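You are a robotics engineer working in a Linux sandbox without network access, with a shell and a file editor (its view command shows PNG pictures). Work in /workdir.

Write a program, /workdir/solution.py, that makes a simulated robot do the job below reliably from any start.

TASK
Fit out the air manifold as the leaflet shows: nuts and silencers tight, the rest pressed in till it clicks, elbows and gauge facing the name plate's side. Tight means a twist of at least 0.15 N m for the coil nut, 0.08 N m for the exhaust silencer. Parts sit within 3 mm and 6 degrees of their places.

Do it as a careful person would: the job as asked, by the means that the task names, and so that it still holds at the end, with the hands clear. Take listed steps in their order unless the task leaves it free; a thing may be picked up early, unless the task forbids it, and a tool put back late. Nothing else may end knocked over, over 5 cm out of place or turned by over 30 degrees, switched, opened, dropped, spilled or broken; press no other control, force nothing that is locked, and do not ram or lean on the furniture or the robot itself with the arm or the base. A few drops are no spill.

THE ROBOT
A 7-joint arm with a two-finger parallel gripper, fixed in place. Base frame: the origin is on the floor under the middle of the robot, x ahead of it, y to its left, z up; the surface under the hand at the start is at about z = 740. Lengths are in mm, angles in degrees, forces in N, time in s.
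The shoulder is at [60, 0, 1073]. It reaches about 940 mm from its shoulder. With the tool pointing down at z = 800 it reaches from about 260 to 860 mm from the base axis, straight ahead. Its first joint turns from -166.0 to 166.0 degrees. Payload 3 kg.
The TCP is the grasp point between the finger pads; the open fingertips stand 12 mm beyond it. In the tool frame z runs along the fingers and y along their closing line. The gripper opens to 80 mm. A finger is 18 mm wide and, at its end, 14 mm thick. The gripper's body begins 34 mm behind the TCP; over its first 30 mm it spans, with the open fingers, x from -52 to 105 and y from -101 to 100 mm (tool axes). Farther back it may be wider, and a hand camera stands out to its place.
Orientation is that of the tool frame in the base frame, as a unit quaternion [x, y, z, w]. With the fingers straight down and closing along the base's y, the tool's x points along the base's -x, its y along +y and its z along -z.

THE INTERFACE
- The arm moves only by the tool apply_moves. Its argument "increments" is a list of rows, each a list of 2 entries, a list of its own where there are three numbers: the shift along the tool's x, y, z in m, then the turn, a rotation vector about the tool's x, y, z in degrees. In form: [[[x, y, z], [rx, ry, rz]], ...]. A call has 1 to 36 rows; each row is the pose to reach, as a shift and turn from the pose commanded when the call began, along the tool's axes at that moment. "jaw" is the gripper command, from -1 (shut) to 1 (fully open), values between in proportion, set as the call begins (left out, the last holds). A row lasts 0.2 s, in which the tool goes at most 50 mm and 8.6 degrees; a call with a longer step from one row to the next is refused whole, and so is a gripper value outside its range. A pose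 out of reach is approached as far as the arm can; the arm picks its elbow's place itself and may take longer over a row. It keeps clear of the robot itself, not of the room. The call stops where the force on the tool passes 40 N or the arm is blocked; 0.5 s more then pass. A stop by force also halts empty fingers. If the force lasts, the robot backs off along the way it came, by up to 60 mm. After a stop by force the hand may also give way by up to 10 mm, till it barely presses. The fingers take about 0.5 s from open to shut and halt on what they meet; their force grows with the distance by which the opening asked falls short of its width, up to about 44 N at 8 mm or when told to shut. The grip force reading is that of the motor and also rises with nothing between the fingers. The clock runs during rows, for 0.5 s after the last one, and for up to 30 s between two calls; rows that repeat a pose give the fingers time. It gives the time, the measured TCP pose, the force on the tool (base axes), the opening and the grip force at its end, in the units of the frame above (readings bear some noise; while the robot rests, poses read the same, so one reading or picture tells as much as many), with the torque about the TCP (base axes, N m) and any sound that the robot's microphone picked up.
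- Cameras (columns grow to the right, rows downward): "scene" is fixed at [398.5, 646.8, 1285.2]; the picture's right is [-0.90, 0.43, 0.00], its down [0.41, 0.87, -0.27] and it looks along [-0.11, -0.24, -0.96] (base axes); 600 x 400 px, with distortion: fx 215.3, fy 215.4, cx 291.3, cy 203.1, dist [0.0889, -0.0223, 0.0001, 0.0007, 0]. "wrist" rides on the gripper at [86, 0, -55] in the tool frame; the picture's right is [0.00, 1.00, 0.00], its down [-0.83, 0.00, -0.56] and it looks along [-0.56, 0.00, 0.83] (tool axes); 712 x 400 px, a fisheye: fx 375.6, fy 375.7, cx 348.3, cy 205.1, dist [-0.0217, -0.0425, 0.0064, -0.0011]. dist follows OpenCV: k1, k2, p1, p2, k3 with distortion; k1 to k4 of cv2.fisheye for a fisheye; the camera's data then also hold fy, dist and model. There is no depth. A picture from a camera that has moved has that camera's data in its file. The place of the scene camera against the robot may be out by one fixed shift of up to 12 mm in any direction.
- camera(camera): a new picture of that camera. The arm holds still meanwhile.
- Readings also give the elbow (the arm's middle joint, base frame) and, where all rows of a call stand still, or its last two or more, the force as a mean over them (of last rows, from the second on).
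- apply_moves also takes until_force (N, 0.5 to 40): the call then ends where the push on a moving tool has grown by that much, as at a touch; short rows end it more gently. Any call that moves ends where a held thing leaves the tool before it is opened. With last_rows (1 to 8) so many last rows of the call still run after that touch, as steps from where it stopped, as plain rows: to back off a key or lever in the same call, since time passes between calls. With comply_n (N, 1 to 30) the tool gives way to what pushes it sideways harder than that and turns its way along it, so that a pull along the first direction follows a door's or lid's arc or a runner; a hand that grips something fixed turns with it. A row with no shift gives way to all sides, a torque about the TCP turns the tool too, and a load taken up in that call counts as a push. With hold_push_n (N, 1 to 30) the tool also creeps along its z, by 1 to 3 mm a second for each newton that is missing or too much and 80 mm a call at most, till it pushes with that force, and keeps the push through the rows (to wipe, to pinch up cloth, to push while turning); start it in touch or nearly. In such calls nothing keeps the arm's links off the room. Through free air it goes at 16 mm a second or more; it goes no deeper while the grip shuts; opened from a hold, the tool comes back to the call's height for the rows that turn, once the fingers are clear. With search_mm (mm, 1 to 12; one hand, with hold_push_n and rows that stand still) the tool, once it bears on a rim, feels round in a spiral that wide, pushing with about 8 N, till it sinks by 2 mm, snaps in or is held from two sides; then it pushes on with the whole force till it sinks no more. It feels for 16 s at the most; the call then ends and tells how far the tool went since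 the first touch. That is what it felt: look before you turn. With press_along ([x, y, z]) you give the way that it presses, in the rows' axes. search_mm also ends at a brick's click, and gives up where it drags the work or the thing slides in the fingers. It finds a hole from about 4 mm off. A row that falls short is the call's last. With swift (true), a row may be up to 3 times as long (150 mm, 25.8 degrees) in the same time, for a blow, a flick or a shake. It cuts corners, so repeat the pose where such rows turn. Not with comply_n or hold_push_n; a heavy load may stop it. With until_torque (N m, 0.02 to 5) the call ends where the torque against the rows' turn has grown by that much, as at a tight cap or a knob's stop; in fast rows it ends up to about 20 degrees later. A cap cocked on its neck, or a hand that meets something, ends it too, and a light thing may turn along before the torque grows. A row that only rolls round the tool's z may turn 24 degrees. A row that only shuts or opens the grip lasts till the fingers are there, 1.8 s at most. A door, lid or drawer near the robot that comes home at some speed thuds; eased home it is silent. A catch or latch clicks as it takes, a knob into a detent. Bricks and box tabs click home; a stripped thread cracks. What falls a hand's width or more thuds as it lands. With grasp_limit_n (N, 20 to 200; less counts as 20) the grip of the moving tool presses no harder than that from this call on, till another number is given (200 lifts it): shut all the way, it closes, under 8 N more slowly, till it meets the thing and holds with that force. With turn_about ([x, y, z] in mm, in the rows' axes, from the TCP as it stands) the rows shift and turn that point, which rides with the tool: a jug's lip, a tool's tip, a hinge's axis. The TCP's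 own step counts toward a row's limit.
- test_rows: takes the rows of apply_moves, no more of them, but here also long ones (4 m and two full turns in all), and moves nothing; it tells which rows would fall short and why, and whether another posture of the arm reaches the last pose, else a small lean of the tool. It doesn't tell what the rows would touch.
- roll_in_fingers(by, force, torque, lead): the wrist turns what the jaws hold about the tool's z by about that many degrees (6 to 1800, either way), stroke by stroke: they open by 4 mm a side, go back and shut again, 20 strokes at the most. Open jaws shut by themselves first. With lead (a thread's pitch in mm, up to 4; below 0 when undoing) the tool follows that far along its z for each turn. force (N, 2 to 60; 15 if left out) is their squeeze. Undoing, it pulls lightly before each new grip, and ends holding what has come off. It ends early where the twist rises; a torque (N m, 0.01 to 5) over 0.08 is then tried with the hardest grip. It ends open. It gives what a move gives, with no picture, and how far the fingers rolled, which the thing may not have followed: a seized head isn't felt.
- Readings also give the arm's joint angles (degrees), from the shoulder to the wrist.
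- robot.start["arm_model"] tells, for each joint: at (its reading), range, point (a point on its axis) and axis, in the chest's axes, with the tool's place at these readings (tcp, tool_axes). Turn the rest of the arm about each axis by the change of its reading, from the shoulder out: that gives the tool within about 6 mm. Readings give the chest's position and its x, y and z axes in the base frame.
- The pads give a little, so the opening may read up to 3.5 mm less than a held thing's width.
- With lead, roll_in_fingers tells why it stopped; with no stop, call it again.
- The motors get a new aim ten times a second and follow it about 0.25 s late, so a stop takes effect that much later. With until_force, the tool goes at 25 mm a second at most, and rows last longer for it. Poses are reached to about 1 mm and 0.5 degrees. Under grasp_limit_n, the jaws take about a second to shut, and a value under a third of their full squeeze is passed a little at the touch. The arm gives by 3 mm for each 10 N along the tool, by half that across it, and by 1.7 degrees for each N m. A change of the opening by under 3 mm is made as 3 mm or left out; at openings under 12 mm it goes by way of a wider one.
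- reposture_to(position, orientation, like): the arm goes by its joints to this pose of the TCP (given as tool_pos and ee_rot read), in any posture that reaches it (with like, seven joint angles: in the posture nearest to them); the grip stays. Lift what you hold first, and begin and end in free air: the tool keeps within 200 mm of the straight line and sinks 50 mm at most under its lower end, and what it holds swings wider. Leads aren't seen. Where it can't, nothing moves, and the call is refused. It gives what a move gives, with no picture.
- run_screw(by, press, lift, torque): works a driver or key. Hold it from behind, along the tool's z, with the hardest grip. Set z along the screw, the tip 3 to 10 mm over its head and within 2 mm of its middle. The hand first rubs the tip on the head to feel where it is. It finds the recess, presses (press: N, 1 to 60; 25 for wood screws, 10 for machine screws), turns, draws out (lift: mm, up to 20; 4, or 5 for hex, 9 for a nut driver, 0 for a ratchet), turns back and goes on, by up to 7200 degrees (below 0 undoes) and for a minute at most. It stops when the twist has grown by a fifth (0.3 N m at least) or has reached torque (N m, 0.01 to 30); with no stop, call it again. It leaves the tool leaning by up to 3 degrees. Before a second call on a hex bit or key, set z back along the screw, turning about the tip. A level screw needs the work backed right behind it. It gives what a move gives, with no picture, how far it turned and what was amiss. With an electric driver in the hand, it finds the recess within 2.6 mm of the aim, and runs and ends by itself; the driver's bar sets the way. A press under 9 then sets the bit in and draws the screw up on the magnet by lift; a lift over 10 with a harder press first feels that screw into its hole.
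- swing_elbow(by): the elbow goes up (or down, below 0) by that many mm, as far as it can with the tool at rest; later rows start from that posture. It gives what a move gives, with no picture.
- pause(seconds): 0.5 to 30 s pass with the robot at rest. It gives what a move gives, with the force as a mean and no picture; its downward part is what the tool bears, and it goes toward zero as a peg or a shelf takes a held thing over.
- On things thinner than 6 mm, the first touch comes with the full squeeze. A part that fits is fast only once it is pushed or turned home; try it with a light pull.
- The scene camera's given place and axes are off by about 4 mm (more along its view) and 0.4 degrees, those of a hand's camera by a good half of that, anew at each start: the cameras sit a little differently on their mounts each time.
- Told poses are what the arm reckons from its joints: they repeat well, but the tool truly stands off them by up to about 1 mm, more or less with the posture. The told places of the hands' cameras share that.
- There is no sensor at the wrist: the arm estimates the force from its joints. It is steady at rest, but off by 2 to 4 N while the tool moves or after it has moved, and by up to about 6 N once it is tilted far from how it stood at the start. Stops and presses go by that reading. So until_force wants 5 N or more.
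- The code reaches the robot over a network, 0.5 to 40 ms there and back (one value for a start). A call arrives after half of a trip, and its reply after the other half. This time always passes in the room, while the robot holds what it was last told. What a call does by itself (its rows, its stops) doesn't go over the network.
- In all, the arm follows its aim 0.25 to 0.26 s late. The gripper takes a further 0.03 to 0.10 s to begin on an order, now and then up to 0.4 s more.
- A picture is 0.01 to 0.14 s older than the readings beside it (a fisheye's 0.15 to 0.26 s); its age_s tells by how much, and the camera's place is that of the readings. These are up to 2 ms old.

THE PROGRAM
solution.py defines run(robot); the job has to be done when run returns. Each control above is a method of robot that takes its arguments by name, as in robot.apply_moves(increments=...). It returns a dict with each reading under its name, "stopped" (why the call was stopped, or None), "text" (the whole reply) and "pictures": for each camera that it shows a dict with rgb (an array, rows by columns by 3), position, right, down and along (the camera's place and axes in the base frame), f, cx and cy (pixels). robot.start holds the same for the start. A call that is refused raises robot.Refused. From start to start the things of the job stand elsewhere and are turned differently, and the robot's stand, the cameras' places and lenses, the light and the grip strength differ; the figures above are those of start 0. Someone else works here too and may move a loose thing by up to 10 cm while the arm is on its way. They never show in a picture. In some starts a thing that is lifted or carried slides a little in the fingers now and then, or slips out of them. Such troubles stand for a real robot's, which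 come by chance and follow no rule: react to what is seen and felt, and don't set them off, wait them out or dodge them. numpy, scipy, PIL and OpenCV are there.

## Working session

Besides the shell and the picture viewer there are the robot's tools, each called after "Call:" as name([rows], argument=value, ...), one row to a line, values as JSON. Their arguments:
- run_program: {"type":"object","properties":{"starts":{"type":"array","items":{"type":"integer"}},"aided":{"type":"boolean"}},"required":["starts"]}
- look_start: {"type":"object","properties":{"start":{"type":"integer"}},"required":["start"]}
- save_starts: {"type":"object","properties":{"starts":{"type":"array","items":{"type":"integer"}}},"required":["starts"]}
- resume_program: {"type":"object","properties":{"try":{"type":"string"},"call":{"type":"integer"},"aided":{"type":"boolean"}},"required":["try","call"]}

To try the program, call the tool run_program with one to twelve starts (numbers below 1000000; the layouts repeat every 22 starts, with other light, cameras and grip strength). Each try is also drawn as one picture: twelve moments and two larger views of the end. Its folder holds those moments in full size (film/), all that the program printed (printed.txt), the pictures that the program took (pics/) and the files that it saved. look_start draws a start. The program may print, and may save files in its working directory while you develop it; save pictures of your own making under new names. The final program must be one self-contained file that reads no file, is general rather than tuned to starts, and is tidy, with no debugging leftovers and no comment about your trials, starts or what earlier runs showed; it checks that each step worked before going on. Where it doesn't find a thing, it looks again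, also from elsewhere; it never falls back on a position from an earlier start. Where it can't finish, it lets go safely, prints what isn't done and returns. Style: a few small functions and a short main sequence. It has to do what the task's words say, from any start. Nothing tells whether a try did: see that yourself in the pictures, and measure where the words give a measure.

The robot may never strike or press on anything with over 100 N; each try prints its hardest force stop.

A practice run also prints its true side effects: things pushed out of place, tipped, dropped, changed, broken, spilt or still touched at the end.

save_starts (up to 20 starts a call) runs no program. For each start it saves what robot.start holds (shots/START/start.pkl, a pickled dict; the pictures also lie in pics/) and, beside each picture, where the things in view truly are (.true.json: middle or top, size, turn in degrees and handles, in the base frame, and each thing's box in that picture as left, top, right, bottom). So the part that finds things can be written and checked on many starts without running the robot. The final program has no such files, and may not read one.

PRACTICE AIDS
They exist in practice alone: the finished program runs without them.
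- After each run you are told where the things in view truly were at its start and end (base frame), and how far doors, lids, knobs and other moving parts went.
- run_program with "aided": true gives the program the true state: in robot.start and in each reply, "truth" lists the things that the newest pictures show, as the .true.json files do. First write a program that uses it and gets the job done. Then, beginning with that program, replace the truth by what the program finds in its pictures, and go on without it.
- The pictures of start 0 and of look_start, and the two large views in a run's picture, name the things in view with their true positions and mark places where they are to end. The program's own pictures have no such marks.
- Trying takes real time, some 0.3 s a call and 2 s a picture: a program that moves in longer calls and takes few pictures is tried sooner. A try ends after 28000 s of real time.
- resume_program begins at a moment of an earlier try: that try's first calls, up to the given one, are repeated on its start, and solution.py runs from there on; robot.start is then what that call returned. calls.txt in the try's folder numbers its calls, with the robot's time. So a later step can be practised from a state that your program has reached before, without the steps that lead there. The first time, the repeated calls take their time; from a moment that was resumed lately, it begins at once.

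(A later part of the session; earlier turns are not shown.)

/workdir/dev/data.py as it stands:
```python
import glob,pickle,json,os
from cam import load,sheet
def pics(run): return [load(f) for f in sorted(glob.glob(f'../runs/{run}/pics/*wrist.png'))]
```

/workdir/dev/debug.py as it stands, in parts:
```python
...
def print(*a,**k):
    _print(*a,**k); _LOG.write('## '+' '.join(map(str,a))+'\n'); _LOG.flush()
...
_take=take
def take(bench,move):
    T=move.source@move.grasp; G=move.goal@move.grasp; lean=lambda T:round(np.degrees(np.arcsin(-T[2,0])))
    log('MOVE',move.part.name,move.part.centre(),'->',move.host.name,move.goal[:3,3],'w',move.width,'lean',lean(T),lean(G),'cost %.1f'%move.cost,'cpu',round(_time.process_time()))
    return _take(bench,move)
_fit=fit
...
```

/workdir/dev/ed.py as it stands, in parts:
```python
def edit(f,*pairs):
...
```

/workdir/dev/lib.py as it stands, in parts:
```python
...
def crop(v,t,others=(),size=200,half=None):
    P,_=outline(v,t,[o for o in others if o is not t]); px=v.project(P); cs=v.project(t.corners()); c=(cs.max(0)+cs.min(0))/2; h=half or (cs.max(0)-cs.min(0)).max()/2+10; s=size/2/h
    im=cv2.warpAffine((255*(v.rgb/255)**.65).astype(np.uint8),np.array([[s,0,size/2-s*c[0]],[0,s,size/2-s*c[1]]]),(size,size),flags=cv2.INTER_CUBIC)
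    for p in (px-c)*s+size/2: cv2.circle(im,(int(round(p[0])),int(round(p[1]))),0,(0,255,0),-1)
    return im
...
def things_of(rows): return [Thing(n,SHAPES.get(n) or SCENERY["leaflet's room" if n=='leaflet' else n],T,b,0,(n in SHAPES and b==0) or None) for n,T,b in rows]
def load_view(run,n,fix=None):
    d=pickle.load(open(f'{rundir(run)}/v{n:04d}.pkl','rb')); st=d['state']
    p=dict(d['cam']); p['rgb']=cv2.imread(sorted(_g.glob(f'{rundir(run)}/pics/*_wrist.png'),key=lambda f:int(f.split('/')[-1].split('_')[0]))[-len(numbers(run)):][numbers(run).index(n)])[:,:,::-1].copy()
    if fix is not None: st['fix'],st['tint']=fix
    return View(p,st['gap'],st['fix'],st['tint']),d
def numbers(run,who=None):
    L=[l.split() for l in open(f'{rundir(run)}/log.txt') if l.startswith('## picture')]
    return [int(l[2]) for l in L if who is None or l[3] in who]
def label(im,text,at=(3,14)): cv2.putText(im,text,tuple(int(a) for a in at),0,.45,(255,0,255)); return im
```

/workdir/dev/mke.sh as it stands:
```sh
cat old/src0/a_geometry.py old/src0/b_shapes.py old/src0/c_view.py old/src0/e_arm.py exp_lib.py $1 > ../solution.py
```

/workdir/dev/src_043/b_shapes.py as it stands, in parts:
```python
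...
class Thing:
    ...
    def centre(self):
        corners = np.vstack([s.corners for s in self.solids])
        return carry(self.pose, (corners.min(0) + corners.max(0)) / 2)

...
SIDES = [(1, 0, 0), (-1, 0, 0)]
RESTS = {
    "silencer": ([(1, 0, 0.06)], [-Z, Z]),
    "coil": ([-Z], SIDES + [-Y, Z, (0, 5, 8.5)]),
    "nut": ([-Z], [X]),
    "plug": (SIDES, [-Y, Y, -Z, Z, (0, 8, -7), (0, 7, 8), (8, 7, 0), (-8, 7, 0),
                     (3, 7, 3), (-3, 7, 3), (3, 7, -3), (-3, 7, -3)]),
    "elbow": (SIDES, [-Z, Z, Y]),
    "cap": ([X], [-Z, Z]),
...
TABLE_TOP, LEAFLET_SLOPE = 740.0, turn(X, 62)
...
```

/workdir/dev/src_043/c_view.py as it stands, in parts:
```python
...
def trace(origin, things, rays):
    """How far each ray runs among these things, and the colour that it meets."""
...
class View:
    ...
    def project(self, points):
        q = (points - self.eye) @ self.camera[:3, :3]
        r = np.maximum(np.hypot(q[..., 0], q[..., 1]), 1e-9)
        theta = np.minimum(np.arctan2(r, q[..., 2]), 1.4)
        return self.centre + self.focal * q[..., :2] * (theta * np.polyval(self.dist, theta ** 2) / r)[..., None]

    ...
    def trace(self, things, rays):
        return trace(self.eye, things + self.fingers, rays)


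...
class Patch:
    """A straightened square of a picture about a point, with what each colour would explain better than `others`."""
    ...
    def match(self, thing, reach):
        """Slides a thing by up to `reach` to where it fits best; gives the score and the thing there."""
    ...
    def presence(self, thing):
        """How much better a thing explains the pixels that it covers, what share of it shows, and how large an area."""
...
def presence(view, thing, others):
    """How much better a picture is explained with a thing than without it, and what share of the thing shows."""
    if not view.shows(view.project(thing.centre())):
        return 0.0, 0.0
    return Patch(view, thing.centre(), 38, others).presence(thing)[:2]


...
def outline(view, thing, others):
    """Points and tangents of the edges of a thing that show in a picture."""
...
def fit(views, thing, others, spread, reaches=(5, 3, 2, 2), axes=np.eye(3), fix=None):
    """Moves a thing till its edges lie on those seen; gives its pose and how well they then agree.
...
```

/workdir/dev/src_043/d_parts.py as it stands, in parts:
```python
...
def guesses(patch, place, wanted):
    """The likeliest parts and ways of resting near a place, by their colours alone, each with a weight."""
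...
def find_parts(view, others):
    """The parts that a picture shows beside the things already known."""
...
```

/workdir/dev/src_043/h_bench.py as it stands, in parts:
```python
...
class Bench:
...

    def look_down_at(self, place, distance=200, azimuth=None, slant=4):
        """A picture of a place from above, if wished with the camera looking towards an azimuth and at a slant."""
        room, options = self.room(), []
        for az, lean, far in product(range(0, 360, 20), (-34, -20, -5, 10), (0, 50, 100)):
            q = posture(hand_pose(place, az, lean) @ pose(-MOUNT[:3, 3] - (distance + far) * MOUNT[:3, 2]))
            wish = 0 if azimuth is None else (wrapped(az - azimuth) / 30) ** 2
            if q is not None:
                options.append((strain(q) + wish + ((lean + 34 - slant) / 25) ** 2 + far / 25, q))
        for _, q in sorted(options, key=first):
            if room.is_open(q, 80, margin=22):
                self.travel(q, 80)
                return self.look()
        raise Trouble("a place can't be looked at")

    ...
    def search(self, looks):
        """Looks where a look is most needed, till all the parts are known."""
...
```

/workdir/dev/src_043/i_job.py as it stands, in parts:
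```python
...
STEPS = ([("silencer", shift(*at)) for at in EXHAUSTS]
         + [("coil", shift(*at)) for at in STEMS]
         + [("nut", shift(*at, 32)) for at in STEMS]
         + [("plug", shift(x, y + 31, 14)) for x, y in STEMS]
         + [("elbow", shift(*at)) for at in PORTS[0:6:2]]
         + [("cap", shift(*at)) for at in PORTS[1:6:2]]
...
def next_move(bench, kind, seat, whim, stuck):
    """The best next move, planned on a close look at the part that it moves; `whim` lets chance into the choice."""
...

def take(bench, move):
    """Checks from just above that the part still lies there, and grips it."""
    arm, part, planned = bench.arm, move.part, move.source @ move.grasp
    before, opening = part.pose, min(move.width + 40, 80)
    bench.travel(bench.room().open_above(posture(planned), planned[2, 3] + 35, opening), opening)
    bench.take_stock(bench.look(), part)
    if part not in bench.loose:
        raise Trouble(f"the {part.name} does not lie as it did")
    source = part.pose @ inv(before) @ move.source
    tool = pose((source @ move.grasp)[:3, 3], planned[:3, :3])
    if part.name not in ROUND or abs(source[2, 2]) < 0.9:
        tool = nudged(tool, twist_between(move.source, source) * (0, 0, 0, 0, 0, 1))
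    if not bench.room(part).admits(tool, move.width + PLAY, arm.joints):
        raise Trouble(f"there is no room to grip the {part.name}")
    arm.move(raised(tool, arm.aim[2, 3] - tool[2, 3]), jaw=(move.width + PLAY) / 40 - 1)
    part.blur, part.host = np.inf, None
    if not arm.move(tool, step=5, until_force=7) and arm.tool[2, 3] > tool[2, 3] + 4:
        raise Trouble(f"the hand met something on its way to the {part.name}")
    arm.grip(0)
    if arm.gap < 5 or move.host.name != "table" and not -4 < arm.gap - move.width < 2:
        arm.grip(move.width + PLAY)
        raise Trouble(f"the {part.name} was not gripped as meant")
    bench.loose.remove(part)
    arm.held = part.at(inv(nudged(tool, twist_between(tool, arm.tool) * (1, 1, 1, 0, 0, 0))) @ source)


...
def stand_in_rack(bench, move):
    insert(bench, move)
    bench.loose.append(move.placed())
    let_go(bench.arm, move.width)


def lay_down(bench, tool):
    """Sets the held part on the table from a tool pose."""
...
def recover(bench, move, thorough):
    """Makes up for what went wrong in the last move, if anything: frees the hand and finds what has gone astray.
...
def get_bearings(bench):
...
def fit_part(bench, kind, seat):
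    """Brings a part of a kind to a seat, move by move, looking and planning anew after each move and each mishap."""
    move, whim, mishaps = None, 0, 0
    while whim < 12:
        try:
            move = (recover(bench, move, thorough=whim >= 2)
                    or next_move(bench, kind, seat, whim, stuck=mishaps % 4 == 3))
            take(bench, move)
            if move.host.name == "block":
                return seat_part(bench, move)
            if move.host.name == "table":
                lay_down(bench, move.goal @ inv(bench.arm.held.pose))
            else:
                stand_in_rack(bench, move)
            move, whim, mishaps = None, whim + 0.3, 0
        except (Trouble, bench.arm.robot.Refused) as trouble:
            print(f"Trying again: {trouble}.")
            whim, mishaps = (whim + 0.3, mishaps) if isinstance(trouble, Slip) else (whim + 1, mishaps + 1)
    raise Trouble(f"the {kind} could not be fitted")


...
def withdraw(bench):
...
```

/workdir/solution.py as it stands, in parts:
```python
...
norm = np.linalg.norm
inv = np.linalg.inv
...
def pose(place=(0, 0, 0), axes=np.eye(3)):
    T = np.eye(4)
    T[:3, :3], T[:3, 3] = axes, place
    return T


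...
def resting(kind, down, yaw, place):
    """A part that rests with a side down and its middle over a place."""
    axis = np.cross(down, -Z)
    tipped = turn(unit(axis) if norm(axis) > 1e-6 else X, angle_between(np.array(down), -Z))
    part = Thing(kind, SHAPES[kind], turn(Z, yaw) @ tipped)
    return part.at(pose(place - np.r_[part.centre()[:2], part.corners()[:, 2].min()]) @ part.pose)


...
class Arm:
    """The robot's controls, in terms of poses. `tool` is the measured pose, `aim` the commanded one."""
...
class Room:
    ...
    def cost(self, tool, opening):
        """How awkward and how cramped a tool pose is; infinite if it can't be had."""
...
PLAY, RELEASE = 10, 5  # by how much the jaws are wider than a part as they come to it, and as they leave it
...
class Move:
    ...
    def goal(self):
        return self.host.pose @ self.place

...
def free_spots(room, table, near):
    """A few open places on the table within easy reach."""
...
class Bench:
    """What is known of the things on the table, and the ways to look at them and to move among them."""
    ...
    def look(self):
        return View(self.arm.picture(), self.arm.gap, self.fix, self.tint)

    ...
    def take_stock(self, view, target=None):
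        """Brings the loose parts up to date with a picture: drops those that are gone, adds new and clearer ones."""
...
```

View /workdir/runs/044_start176/film.png

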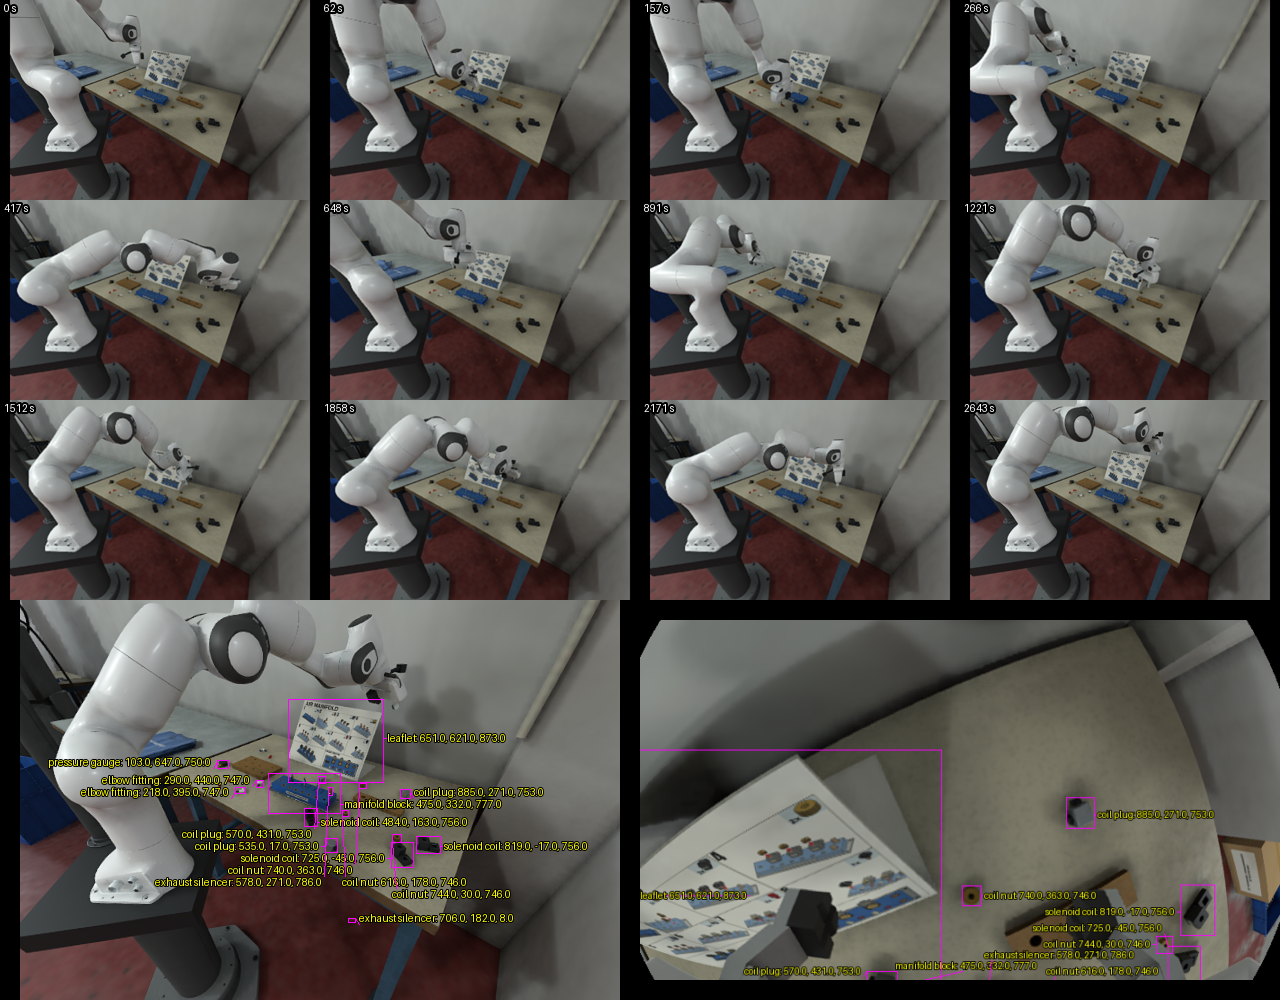

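```bash
cd /workdir/dev; ls -ld --time-style=+%H:%M ../runs/043_start175 ../runs/044_start*/printed.txt | awk '{print $6,$7}' | tr '\n' ';'; echo; python3 - <<'E'
from ed import edit
edit('b_shapes.py',('"elbow": (SIDES, [-Z, Z, Y]),','"elbow": (SIDES, [-Z, Z, Y, (0, -5, -4)]),'))
edit('i_job.py',
('''def take(bench, move):
    """Checks from just above that the part still lies there, and grips it."""
''','''def take(bench, move, stuck):
    """Checks from just above that the part still lies there, and grips it. When the work is stuck, it goes by feel."""
'''),
('''    bench.take_stock(bench.look(), part)
    if part not in bench.loose:''','''    if not stuck:
        bench.take_stock(bench.look(), part)
    if part not in bench.loose:'''),
('''        try:
            move = (recover(bench, move, thorough=whim >= 2)
                    or next_move(bench, kind, seat, whim, stuck=mishaps % 4 == 3))
            take(bench, move)
''','''        stuck = mishaps % 4 == 3
        try:
            move = recover(bench, move, thorough=whim >= 2) or next_move(bench, kind, seat, whim, stuck)
            take(bench, move, stuck)
'''))
E
sed -i 's/^def take(bench,move):/def take(bench,move,stuck):/; s/return _take(bench,move)/return _take(bench,move,stuck)/' debug.py
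cat > x_arch.py <<'E'


def run(robot):
    bench=Bench(Arm(robot)); get_bearings(bench)
    full=RESTS['elbow']
    for k,listed in ((11,True),(12,False)):
        kind,seat=STEPS[k]; RESTS['elbow']=full
        while True:
            recover(bench,None,False); move=next_move(bench,kind,seat,0,False); take(bench,move,False)
            if move.host.name=='block': break
            if move.host.name=='table': lay_down(bench,move.goal@inv(bench.arm.held.pose))
            else: stand_in_rack(bench,move)
        room=bench.room(); arm=bench.arm
        tools=[resting('elbow',(0,-5,-4),yaw,spot).pose@inv(arm.held.pose) for spot in free_spots(room,bench.scenery['table'],arm.tool[:3,3]) for yaw in range(0,360,30)]
        lay_down(bench,min(tools,key=lambda T:room.cost(T,arm.gap+RELEASE)))
        if not listed: RESTS['elbow']=(full[0],full[1][:3])
        at=bench.loose[-1].centre(); print('arch at',at,'listed',listed)
        _bm=globals()['best_move']
        def only(bench,*a):
            rest=[p for p in bench.loose if p.name=='elbow' and norm(p.centre()-keep,axis=1).min()<15]
            for p in rest: p.name='cap'
            try: return _bm(bench,*a)
            finally:
                for p in rest: p.name='elbow'
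        keep=np.array([p.centre() for p in bench.loose[:-1] if p.name=='elbow'])
        globals()['best_move']=only
        fit_part(bench,kind,seat); print('fitted')
        globals()['best_move']=_bm
    withdraw(bench)
E
sh mk.sh x_arch.py; python3 -c "import ast;ast.parse(open('../solution.py').read())"; awk 'length>120' src/*.py
```

```text
13:41 ../runs/043_start175;15:28 ../runs/044_start176/printed.txt;15:53 ../runs/044_start177/printed.txt;16:01 ../runs/044_start178/printed.txt;15:59 ../runs/044_start179/printed.txt;16:02 ../runs/044_start180/printed.txt;15:58 ../runs/044_start181/printed.txt;15:59 ../runs/044_start182/printed.txt;16:06 ../runs/044_start183/printed.txt;15:57 ../runs/044_start184/printed.txt;15:53 ../runs/044_start185/printed.txt;15:58 ../runs/044_start186/printed.txt;
```

Call:
run_program(starts=[177])

```text
start 177: the program ran to its end; ended at 1076 s after 428 calls; force stops 0; side effects: none; picture: runs/045_start177/film.png
truly, at the start (base frame, mm): manifold block middle [491.0, 532.0, 777.0], turned -67.0 degrees; solenoid coil middle [621.0, 149.0, 756.0], turned 32.0 degrees; solenoid coil middle [401.0, 358.0, 756.0], turned 106.0 degrees; solenoid coil middle [454.0, 269.0, 756.0], turned 174.0 degrees; coil nut middle [582.0, 51.0, 746.0], turned 160.0 degrees; coil plug middle [665.0, 279.0, 753.0], turned -60.0 degrees; elbow fitting middle [289.0, 538.0, 747.0], turned 35.0 degrees; blanking cap middle [366.0, 712.0, 747.0], turned -44.0 degrees; coil nut middle [379.0, 426.0, 746.0], turned 48.0 degrees; coil plug middle [732.0, 115.0, 753.0], turned -116.0 degrees; elbow fitting middle [348.0, 750.0, 747.0], turned -50.0 degrees; blanking cap middle [171.0, 443.0, 747.0], turned -53.0 degrees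; coil nut middle [543.0, 187.0, 746.0], turned 99.0 degrees; coil plug middle [605.0, 336.0, 753.0], turned 39.0 degrees; elbow fitting middle [240.0, 468.0, 747.0], turned 105.0 degrees; pressure gauge middle [323.0, 447.0, 750.0], turned 137.0 degrees
truly, at the end (base frame, mm): manifold block middle [491.0, 532.0, 777.0], turned -67.0 degrees; solenoid coil middle [621.0, 149.0, 756.0], turned 32.0 degrees; solenoid coil middle [401.0, 358.0, 756.0], turned 106.0 degrees; solenoid coil middle [454.0, 269.0, 756.0], turned 174.0 degrees; coil nut middle [582.0, 51.0, 746.0], turned 160.0 degrees; coil plug middle [665.0, 279.0, 753.0], turned -60.0 degrees; elbow fitting middle [453.0, 534.0, 779.0], turned -67.0 degrees; blanking cap middle [366.0, 712.0, 747.0], turned -44.0 degrees; coil nut middle [379.0, 426.0, 746.0], turned 48.0 degrees; coil plug middle [732.0, 115.0, 753.0], turned -116.0 degrees; elbow fitting middle [348.0, 750.0, 747.0], turned -50.0 degrees; blanking cap middle [171.0, 443.0, 747.0], turned -53.0 degrees; coil nut middle [543.0, 187.0, 746.0], turned 99.0 degrees; coil plug middle [605.0, 336.0, 753.0], turned 39.0 degrees; elbow fitting middle [428.0, 593.0, 779.0], turned -67.0 degrees; blanking cap middle [126.0, 637.0, 747.0], turned -85.0 degrees
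survey 116.3 cpu 124 fix [ 0.7 -0.7  5.2 -0.3  0.3 -0.1] parts 18 {}
arch at [ 17.9 642.2 748.9] listed True
fitted
arch at [ 17.9 641.6 748.8] listed False
Trying again: the elbow does not lie as it did.
Trying again: the elbow does not lie as it did.
Trying again: the elbow does not lie as it did.
Trying again: the elbow does not lie as it did.
Trying again: the elbow does not lie as it did.
Trying again: the elbow does not lie as it did.
Trying again: the elbow does not lie as it did.
Trying again: the elbow did not go into its hole.
Trying again: the elbow does not lie as it did.
fitted
```

```bash
cd /workdir/dev; grep "^## MOVE\|Trying\|arch at\|make_out\|passed its limit\|leant on" ../runs/045_start177/log.txt | cut -c1-190 | tail -48
```

```text
##   make_out elbow [289.5 537.5 740. ] -> ('same', array([ 0.9, -0.7, -0. ,  0. ,  0. , -0.3]))
## MOVE elbow [189.8 707.4 764.9] -> block [461.1 536.2 773.5] w 14 lean 0 0 cost 0.9 cpu 205
##   make_out cap [126.3 635.7 740. ] -> ('same', array([ 0.1,  0.4, -0. ,  0. ,  0. , -1.8]))
##   make_out elbow [189.8 707.4 759.9] -> ('same', array([ 0.4, -0.5, -0.7,  0.4,  0.2, -0.8]))
## arch at [ 17.9 641.6 748.8] listed False
##   make_out elbow [ 17.9 641.6 740. ] -> ('elbow', array([ 18.8, 642.5, 759. ]), array([-0.,  0.,  1.]))
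## MOVE elbow [ 18.8 642.5 759. ] -> block [461.1 536.2 773.5] w 14 lean 0 0 cost 0.5 cpu 223
##   make_out elbow [ 18.8 642.5 740. ] -> None
## Trying again: the elbow does not lie as it did.
## MOVE elbow [ 18.9 642.4 759. ] -> block [461.1 536.2 773.5] w 14 lean 0 0 cost 0.8 cpu 232
##   make_out elbow [ 18.9 642.4 740. ] -> None
## Trying again: the elbow does not lie as it did.
## MOVE elbow [ 19.2 642.6 759. ] -> block [461.2 536.1 774. ] w 14 lean 0 0 cost 0.6 cpu 245
##   make_out elbow [ 19.2 642.6 740. ] -> None
## Trying again: the elbow does not lie as it did.
## MOVE elbow [ 19.3 642.7 759. ] -> table [173.  542.4 755.9] w 14.582705786692419 lean 20 -40 cost 6.7 cpu 309
##   make_out elbow [173.1 543.1 740. ] -> ('elbow', array([181.5, 526.4, 759. ]), array([-0., -0.,  1.]))
## MOVE elbow [181.5 526.4 759. ] -> block [461.1 536.5 774. ] w 14 lean 0 0 cost 1.2 cpu 322
##   make_out elbow [181.5 526.4 740. ] -> ('elbow', array([190.3, 512.4, 759. ]), array([-0.,  0.,  1.]))
## Trying again: the elbow does not lie as it did.
## MOVE elbow [190.3 512.4 759. ] -> block [460.9 536.3 774. ] w 14 lean 0 0 cost 4.3 cpu 330
##   make_out elbow [190.3 512.4 740. ] -> ('elbow', array([181.3, 525.9, 759. ]), array([-0.,  0., -1.]))
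## Trying again: the elbow does not lie as it did.
## MOVE elbow [181.3 525.9 759. ] -> table [169.5 543.5 775.5] w 19.33943372865307 lean 10 -49 cost 7.1 cpu 386
##   make_out elbow [181.3 525.9 740. ] -> None
## Trying again: the elbow does not lie as it did.
##   make_out elbow [181.3 525.9 740. ] -> ('elbow', array([182.5, 525. , 759. ]), array([-0., -0.,  1.]))
## MOVE elbow [182.5 525.  759. ] -> table [169.1 542.  755.9] w 23.660423038048265 lean 20 -40 cost 8.1 cpu 451
##   make_out elbow [173.3 542.9 740. ] -> ('elbow', array([173. , 525.5, 759. ]), array([ 0., -0.,  1.]))
## MOVE elbow [173.  525.5 759. ] -> block [461.2 536.2 774. ] w 14 lean 0 0 cost 2.0 cpu 505
##   make_out elbow [173.  525.5 740. ] -> ('elbow', array([172.6, 526.3, 755. ]), array([ 0., -1.,  0.]))
## Trying again: the elbow does not lie as it did.
## MOVE elbow [172.6 526.3 755. ] -> rack [192.1 699.2 760. ] w 14 lean 20 -70 cost 6.6 cpu 517
##   make_out elbow [172.6 526.3 740. ] -> ('same', array([ 1. , -0.7, -0. ,  0. ,  0. , -3.8]))
## Trying again: the elbow did not go into its hole.
##   make_out elbow [173.  542.9 740. ] -> None
## MOVE elbow [216.9 543.1 759. ] -> table [ 18.5 646.  775.3] w 16.868875534238605 lean 10 -46 cost 7.3 cpu 574
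##   make_out elbow [216.9 543.1 740. ] -> ('same', array([ 0.9, -0.1,  0. ,  0. ,  0. ,  0.8]))
##   make_out elbow [ 18.1 642.5 740. ] -> ('elbow', array([ 29.9, 622.7, 759. ]), array([ 0., -0.,  1.]))
## MOVE elbow [ 29.9 622.7 759. ] -> block [461. 536. 774.] w 14 lean 0 0 cost 5.6 cpu 629
##   make_out elbow [ 29.9 622.7 740. ] -> ('elbow', array([ 42.6, 624.8, 747. ]), array([-1.,  0., -0.]))
## Trying again: the elbow does not lie as it did.
## MOVE elbow [ 42.6 624.8 747. ] -> rack [198.  763.7 760. ] w 30 lean -50 40 cost 12.3 cpu 641
##   make_out elbow [ 42.6 624.8 740. ] -> ('same', array([-0.2, -0.1, -0. ,  0. , -0. ,  0.1]))
## MOVE elbow [205.6 761.7 764.3] -> block [460.9 536.1 774. ] w 14 lean 0 0 cost 2.9 cpu 645
##   make_out elbow [348.3 748.8 740.1] -> ('same', array([-0.3,  0.4, -0. , -0. ,  0. , -0.2]))
##   make_out silencer [248.8 844.7 740.1] -> ('same', array([-0.8,  0.6, -0. , -0. ,  0. , -0.1]))
##   make_out elbow [205.6 761.7 759.3] -> ('same', array([ 0. , -0.1,  0.3, -0.2,  0.1,  1. ]))
```

```bash
cd /workdir/dev; cat t_end.py; python3 t_end.py 044
```

```text
# t_end.py RUN : the last film frame and the last wrist picture of each start, side by side
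import sys,glob,cv2,numpy as np
ims=[]
for r in sorted(glob.glob(f'/workdir/runs/{sys.argv[1]}_*'),key=lambda r:int(r.split('start')[1])):
    f=cv2.imread(r+'/film.png')[600:]; cv2.putText(f,r.split('/')[-1],(30,25),0,.7,(0,255,0),2); ims.append(cv2.resize(f,(960,300),interpolation=cv2.INTER_AREA))
if len(ims)%2: ims.append(ims[0]*0)
cv2.imwrite('/tmp/a.png',np.vstack([np.hstack(ims[i:i+2]) for i in range(0,len(ims),2)]))
```

View /tmp/a.png

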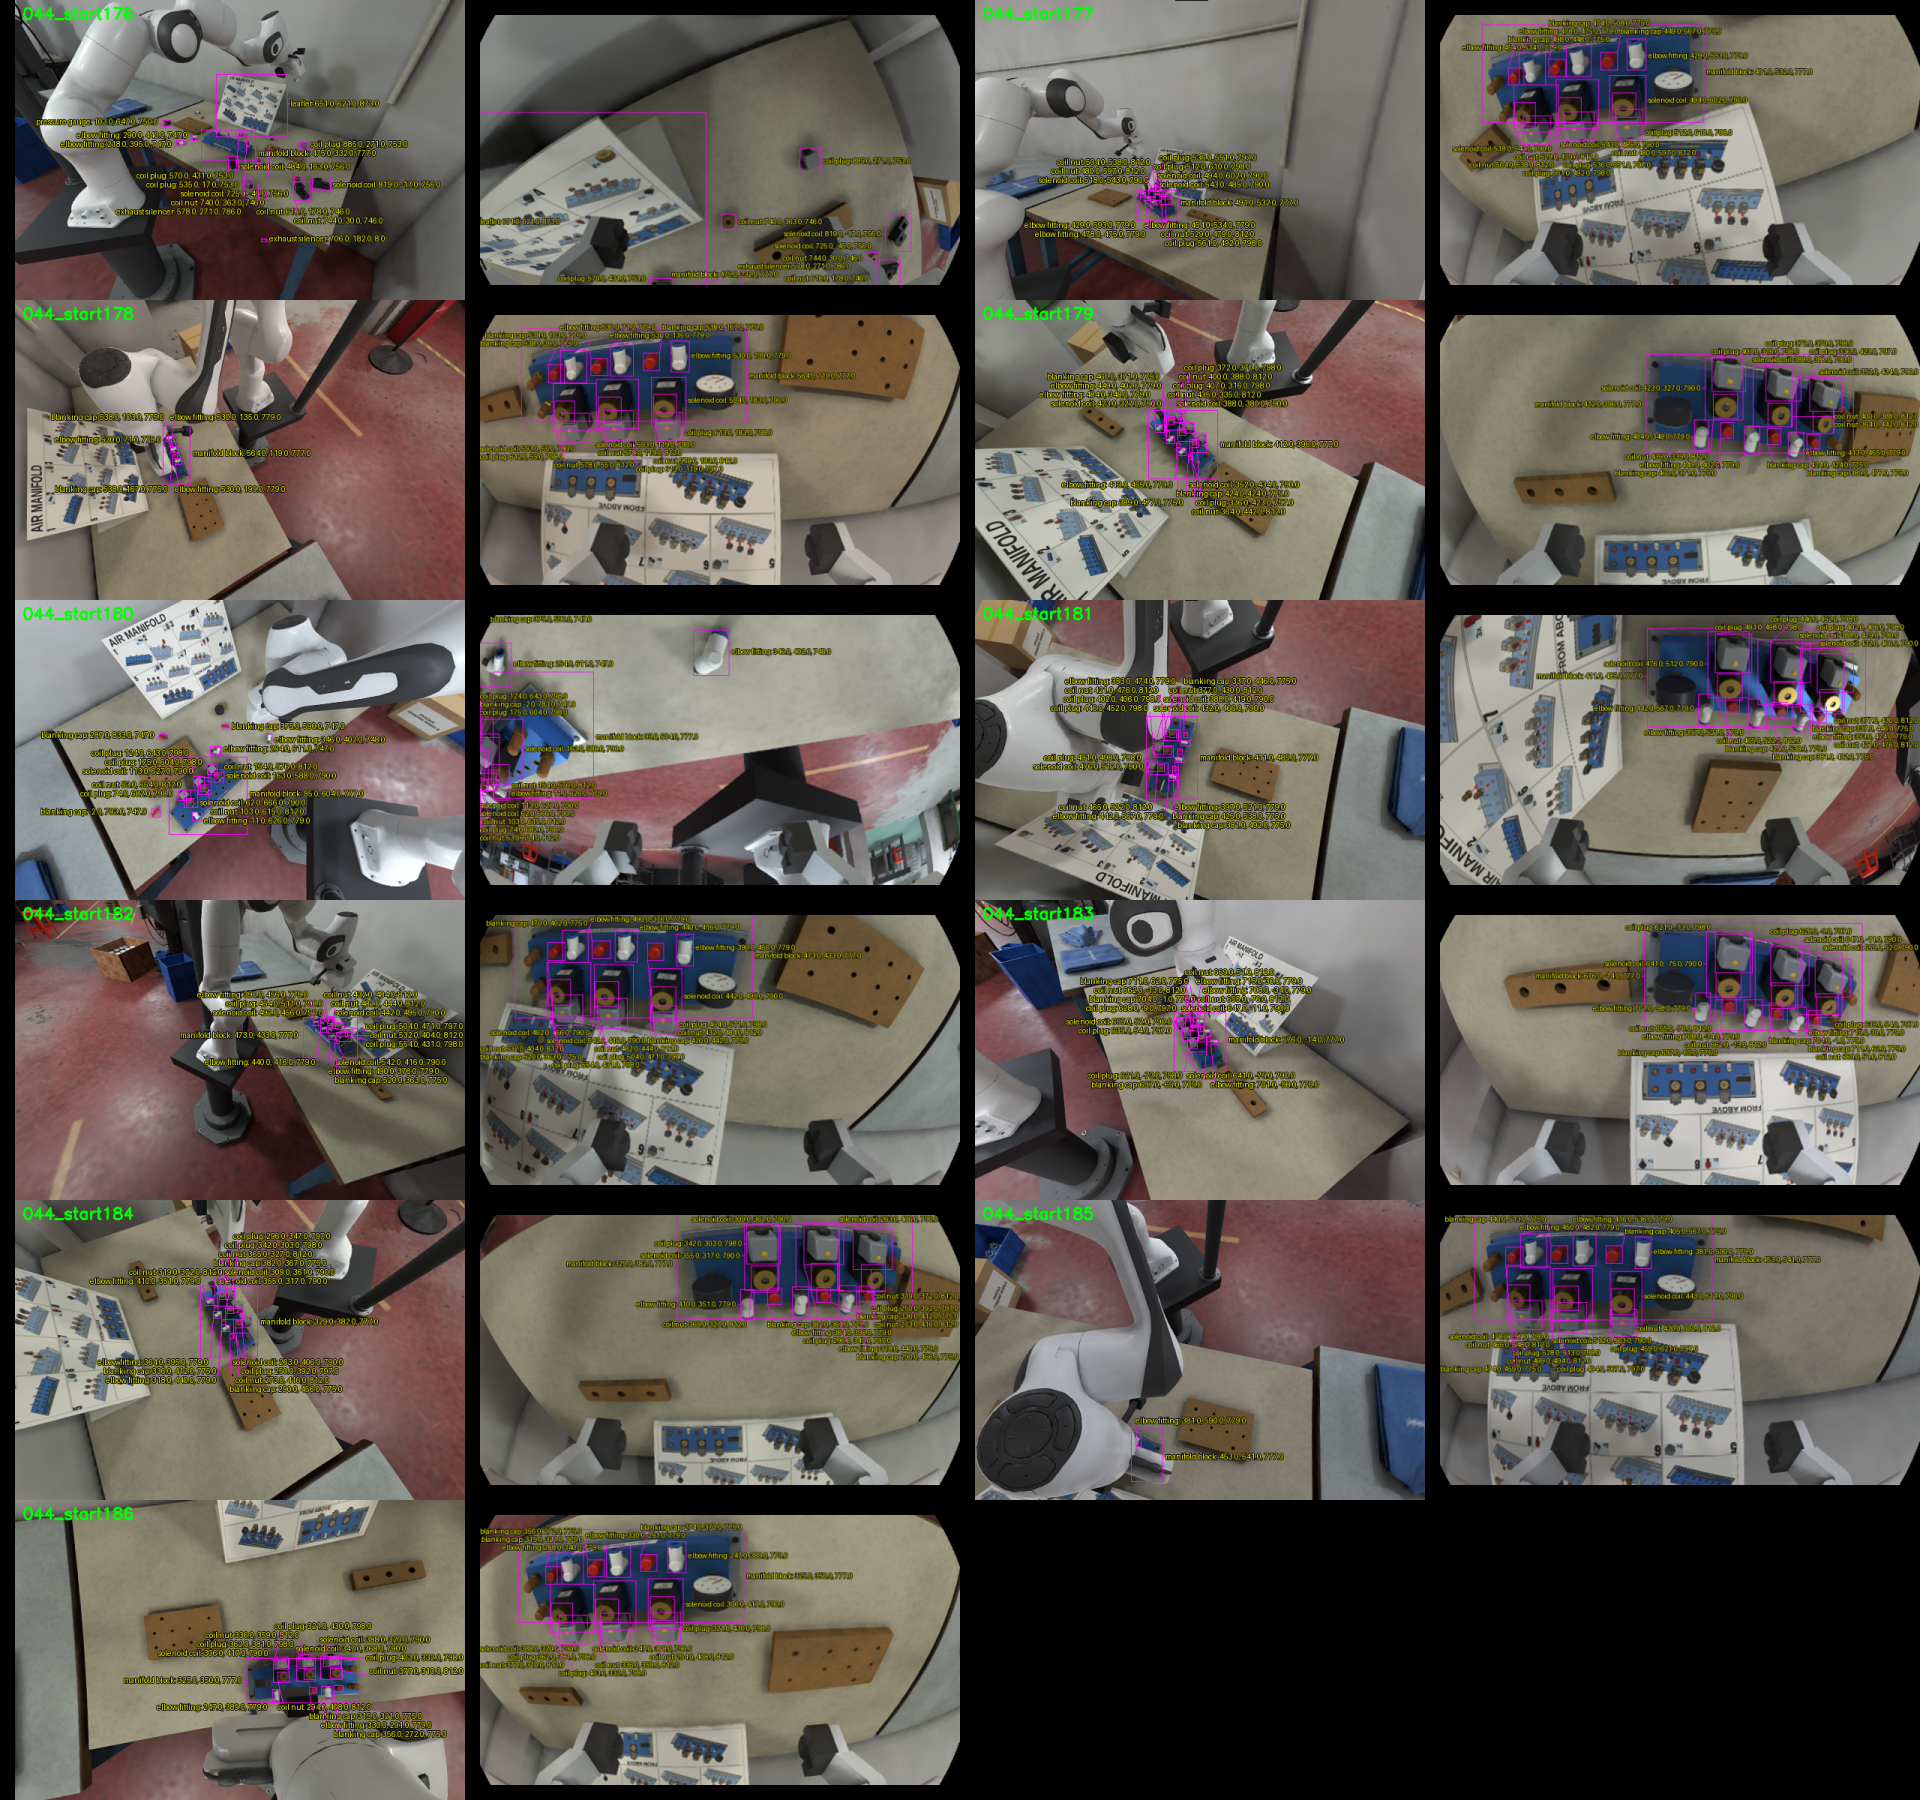

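```bash
cd /workdir/dev; cat > t_045.py <<'E'
from lib import *
run='045_start177'; ims=[]
L=open(f'../runs/{run}/log.txt').read(); L=L[L.index('listed False'):]
ns=[int(l.split()[2]) for l in L.split('\n') if l.startswith('## picture') and l.split()[3] in('take','look_down_at')]
for n in ns:
    v,d=load_view(run,n); st=d['state']; others=things_of(st['scenery']+st['fitted'])
    ps=[p for p in find_parts(v,others) if norm(v.project(p.centre())-(350,200))<110 and norm(p.centre()-(348,750,747))>20 and p.name!='cap']
    for p in ps:
        a=fit([v],p,others,(2,2,.01,.01,.01,6))[1]
        print(n,p.name,p.centre(),p.pose[2,:3].round(2).tolist(),round(presence(v,p,others)[0],2),round(a,2)); ims.append(label(crop(v,p,size=200),str(n)))
while len(ims)%8: ims.append(ims[0]*0)
cv2.imwrite('/tmp/a.png',np.vstack([np.hstack(ims[i:i+8]) for i in range(0,len(ims),8)])[:,:,::-1])
E
python3 t_045.py
```

```text
Traceback (most recent call last):
  File "/workdir/dev/t_045.py", line 7, in <module>
    ps=[p for p in find_parts(v,others) if norm(v.project(p.centre())-(350,200))<110 and norm(p.centre()-(348,750,747))>20 and p.name!='cap']
                   ~~~~~~~~~~^^^^^^^^^^
  File "/workdir/dev/src/d_parts.py", line 89, in find_parts
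    parts += filter(None, [make_out(view, place, others + parts)])
                           ~~~~~~~~^^^^^^^^^^^^^^^^^^^^^^^^^^^^^
  File "/workdir/dev/src/d_parts.py", line 66, in make_out
    wanted = COUNTS - Counter(thing.name for thing in others if thing.host and thing.host.name == "block")
                      ~~~~~~~^^^^^^^^^^^^^^^^^^^^^^^^^^^^^^^^^^^^^^^^^^^^^^^^^^^^^^^^^^^^^^^^^^^^^^^^^^^^^
  File "/workdir/dev/src/d_parts.py", line 66, in <genexpr>
    wanted = COUNTS - Counter(thing.name for thing in others if thing.host and thing.host.name == "block")
                                                                               ^^^^^^^^^^^^^^^
AttributeError: 'bool' object has no attribute 'name'
```

View /tmp/a.png

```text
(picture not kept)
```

```bash
cd /workdir/dev; sed -i "s/things_of(st\['scenery'\]+st\['fitted'\])/things_of(st['scenery'])/" t_045.py; rm /tmp/a.png; python3 t_045.py
```

```text
178 elbow [ 16.1 640.9 748.6] [-0.0, 0.78, 0.62] 0.66 0.61
186 elbow [ 16.1 640.8 748.6] [-0.0, 0.78, 0.62] 0.66 0.59
200 plug [665.4 278.1 752.9] [1.0, -0.0, 0.0] 0.67 0.4
204 elbow [ 16.4 641.  748.6] [-0.0, 0.78, 0.62] 0.64 0.6
218 plug [664.8 278.2 752.9] [1.0, -0.0, 0.0] 0.7 0.33
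222 elbow [ 16.3 641.1 748.6] [-0.0, 0.78, 0.62] 0.66 0.62
237 elbow [180.9 527.4 748.6] [-0.0, 0.78, 0.62] 0.68 0.61
241 elbow [181.  528.1 748.6] [-0.0, 0.78, 0.62] 0.73 0.53
251 plug [665.4 278.6 752.9] [1.0, -0.0, 0.0] 0.67 0.38
255 elbow [181.3 528.  748.6] [-0.0, 0.78, 0.62] 0.7 0.57
265 plug [665.3 278.3 752.9] [1.0, -0.0, 0.0] 0.67 0.39
270 elbow [181.1 527.9 748.6] [-0.0, 0.78, 0.62] 0.5 0.45
280 plug [665.1 278.4 752.9] [1.0, -0.0, 0.0] 0.67 0.36
283 elbow [181.  527.7 748.6] [-0.0, 0.78, 0.62] 0.69 0.6
301 elbow [173.  524.1 748.6] [0.0, 0.78, 0.62] 0.66 0.54
305 elbow [173.1 524.3 748.6] [-0.0, 0.78, 0.62] 0.76 0.54
315 plug [665.1 278.3 752.9] [1.0, -0.0, 0.0] 0.67 0.39
321 elbow [173.1 523.5 748.6] [-0.0, 0.78, 0.62] 0.76 0.51
352 plug [665.4 278.2 752.9] [1.0, -0.0, 0.0] 0.66 0.39
355 elbow [216.9 543.1 759. ] [-0.0, 0.0, -1.0] 0.56 0.53
359 elbow [219.7 544.6 759. ] [-0.0, 0.0, -1.0] 0.64 0.45
372 elbow [ 42.3 624.7 747. ] [-1.0, 0.0, 0.0] 0.8 0.66
376 elbow [ 42.6 624.8 747. ] [-1.0, 0.0, -0.0] 0.77 0.48
386 plug [665.4 278.5 752.9] [1.0, -0.0, 0.0] 0.67 0.4
409 elbow [209.9 760.6 767.9] [0.0, 0.78, 0.62] 0.7 0.27
```

View /tmp/a.png

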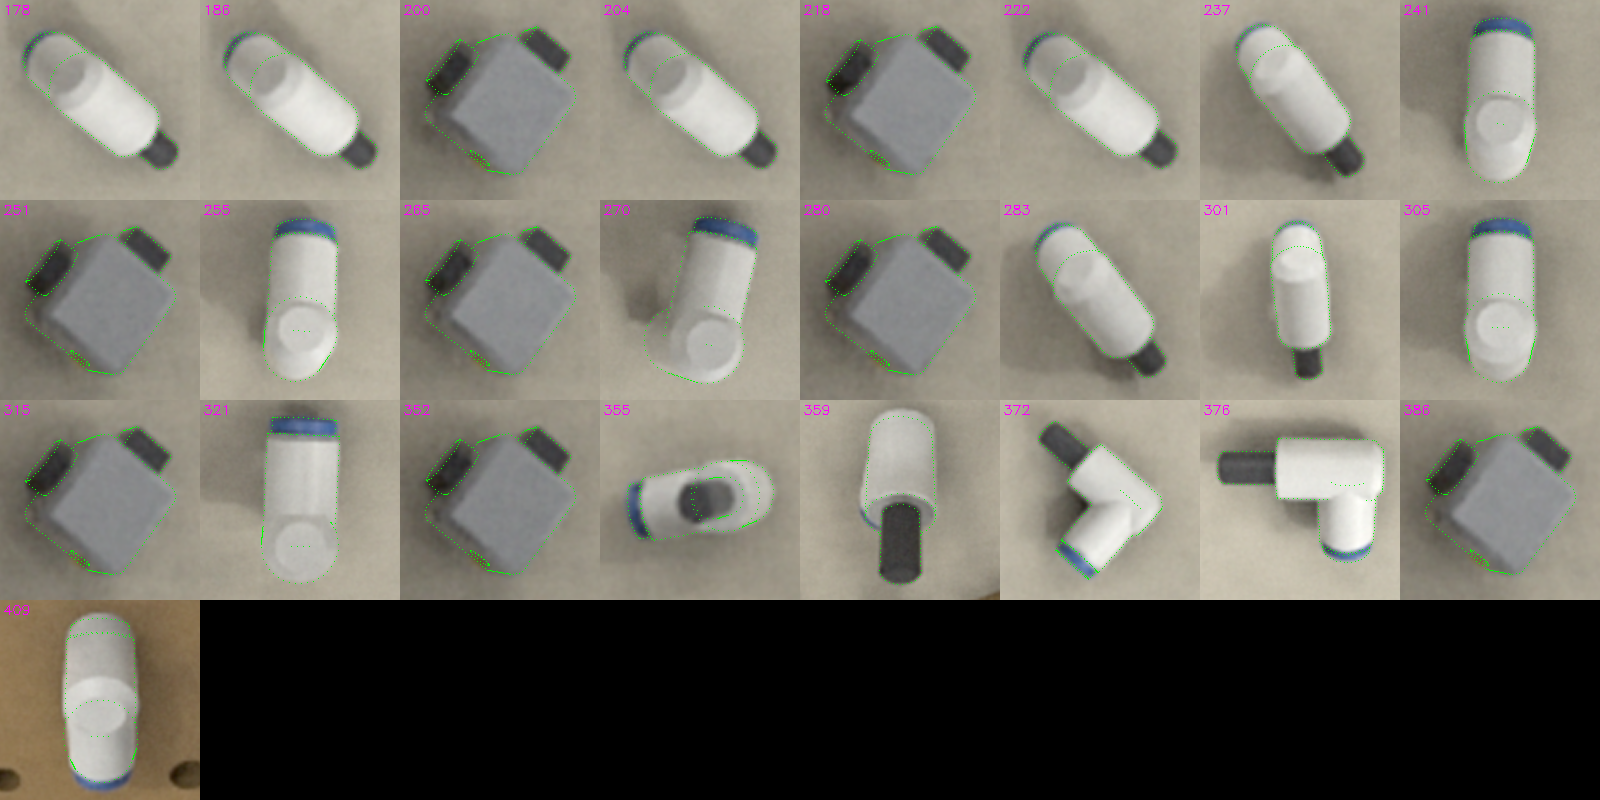

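```bash
cd /workdir/dev; cat > t_arch.py <<'E'
from lib import *
import glob as _g,re
half=int(sys.argv[1]); res=[]
runs=sorted(_g.glob('../runs/043_*')+_g.glob('../runs/041_*'))[half::2]
for r in runs:
    run=r.split('/')[-1]; L=[l for l in open(r+'/log.txt') if l.startswith('## MOVE') or l.startswith('## picture')]
    for a,b in zip(L,L[1:]):
        if not(a.startswith('## MOVE elbow') and b.split()[-1]=='take'): continue
        c=np.array(re.search(r'\[(.*?)\]',a).group(1).split(),float); n=int(b.split()[2])
        v,d=load_view(run,n); st=d['state']; sc=things_of(st['scenery']); ps=things_of(st['fitted']+st['loose'])
        for p in ps: p.host=p.host and min(sc[2:],key=lambda h:norm(h.pose[:3,3]-p.pose[:3,3]))
        known=min(ps,key=lambda p:norm(p.centre()-c)); others=sc+[p for p in ps if p is not known]
        floor=known.centre(); floor[2]=max(floor[2]-trace(floor,sc,-Z)[0],TABLE_TOP)
        patch=Patch(v,floor+12*Z,50,others); out={}
        for w,p in [(1+50/max(known.blur,200),known),*guesses(patch,floor,['elbow','cap','gauge'])]:
            T,ag=fit([v],p,others,(1,1,2,2,2,6) if p.host else (2,2,.01,.01,.01,6),(6,4,2,2)); g,s,area=patch.presence(p.at(T))
            sc_=w*(g*area+8*len(outline(v,p.at(T),others)[0])*(ag-.3))
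            key='known' if p is known else 'arch' if p.name=='elbow' and .5<T[2,2]<.7 else 'other'
            out[key]=max(out.get(key,-1e9),sc_)
        res.append((bool(known.host),round(out.get('arch',0)/out['known'],2),round(out.get('other',0)/out['known'],2),run,n))
for h in (True,False):
    R=sorted([r[1:] for r in res if r[0]==h],reverse=True); print('in rack' if h else 'lying',len(R),[(float(a),float(b),c,d) for a,b,c,d in R[:5]])
E
export OMP_NUM_THREADS=1 OPENBLAS_NUM_THREADS=1; (python3 t_arch.py 0 > /tmp/o0 2>&1 & python3 t_arch.py 1 > /tmp/o1 2>&1; wait); cat /tmp/o0 /tmp/o1
```

```text
in rack 36 [(0.44, 0.19, '043_start169', 791), (0.43, 0.15, '043_start175', 785), (0.41, 0.21, '043_start173', 682), (0.41, 0.19, '043_start173', 782), (0.4, 0.18, '043_start173', 725)]
lying 55 [(0.25, 0.81, '043_start175', 809), (0.22, 0.81, '041_start157', 831), (0.18, 0.79, '041_start155', 780), (0.17, 0.82, '043_start171', 858), (0.16, 0.81, '041_start163', 716)]
in rack 33 [(0.48, 0.17, '043_start174', 745), (0.39, 0.16, '041_start160', 777), (0.38, 0.12, '043_start166', 829), (0.35, 0.19, '043_start170', 717), (0.34, 0.11, '041_start164', 808)]
lying 51 [(0.23, 0.83, '043_start172', 809), (0.13, 0.83, '041_start160', 743), (0.11, 0.81, '043_start172', 685), (0.11, 0.81, '043_start166', 806), (0.11, 0.81, '041_start154', 806)]
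```

```bash
cd /workdir/dev; cat > t_slips.py <<'E'
import glob,re,numpy as np
from collections import defaultdict
S=defaultdict(list); n=0
for r in sorted(glob.glob('../runs/0[234]*')):
    try: L=open(r+'/log.txt').read().split('\n')
    except: continue
    if len(L)<900: continue
    n+=1
    for i,l in enumerate(L):
        m=re.match(r'## Trying again: the (\w+) slipped',l)
        if not m: continue
        k=m.group(1); p=np.array(eval(re.search(r'\[.*?\]',next(x for x in L[i::-1] if x[:1].isdigit())).group(0))); q=None
        for x in L[i+1:]:
            f=re.match(rf"##   found {k} \[(.*?)\]",x) or re.match(rf"##   make_out {k} .*'{k}', array\(\[(.*?)\]",x) or re.match(rf"##   make_out {k} \[(.*?)\] -> \('same",x) or re.match(rf"## MOVE {k} \[(.*?)\]",x)
            if f: q=np.array(f.group(1).replace(',',' ').split(),float); break
        if q is not None: S[k].append((int(np.hypot(*(p-q)[:2])),int(p[2]-740)))
print(n,'runs')
for k,v in S.items(): print(k,len(v),sorted(v))
E
python3 t_slips.py
```

```text
87 runs
nut 26 [(1, 63), (1, 64), (2, 62), (2, 64), (2, 64), (2, 117), (5, 63), (6, 98), (7, 63), (7, 64), (7, 64), (7, 108), (7, 114), (7, 117), (7, 117), (8, 115), (13, 64), (16, 64), (16, 101), (17, 85), (39, 98), (46, 110), (56, 112), (57, 71), (63, 123), (80, 112)]
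silencer 17 [(1, 80), (4, 66), (5, 64), (5, 93), (7, 94), (11, 73), (17, 110), (22, 66), (22, 90), (28, 62), (36, 42), (37, 65), (42, 60), (53, 60), (57, 103), (65, 109), (67, 149)]
elbow 9 [(9, 92), (16, 89), (28, 72), (28, 79), (38, 142), (63, 61), (81, 149), (90, 88), (178, 111)]
coil 11 [(12, 111), (16, 92), (18, 110), (21, 75), (22, 129), (27, 75), (33, 26), (34, 87), (62, 86), (62, 109), (208, 89)]
cap 14 [(8, 60), (8, 66), (11, 114), (13, 79), (15, 75), (16, 96), (23, 113), (26, 61), (47, 65), (53, 108), (59, 103), (90, 150), (92, 149), (302, 48)]
plug 17 [(2, 98), (4, 102), (10, 83), (15, 64), (16, 89), (43, 110), (48, 71), (81, 122), (83, 99), (92, 110), (94, 110), (107, 77), (116, 110), (142, 91), (146, 82), (211, 109), (310, 149)]
gauge 4 [(4, 88), (7, 89), (8, 120), (109, 112)]
```

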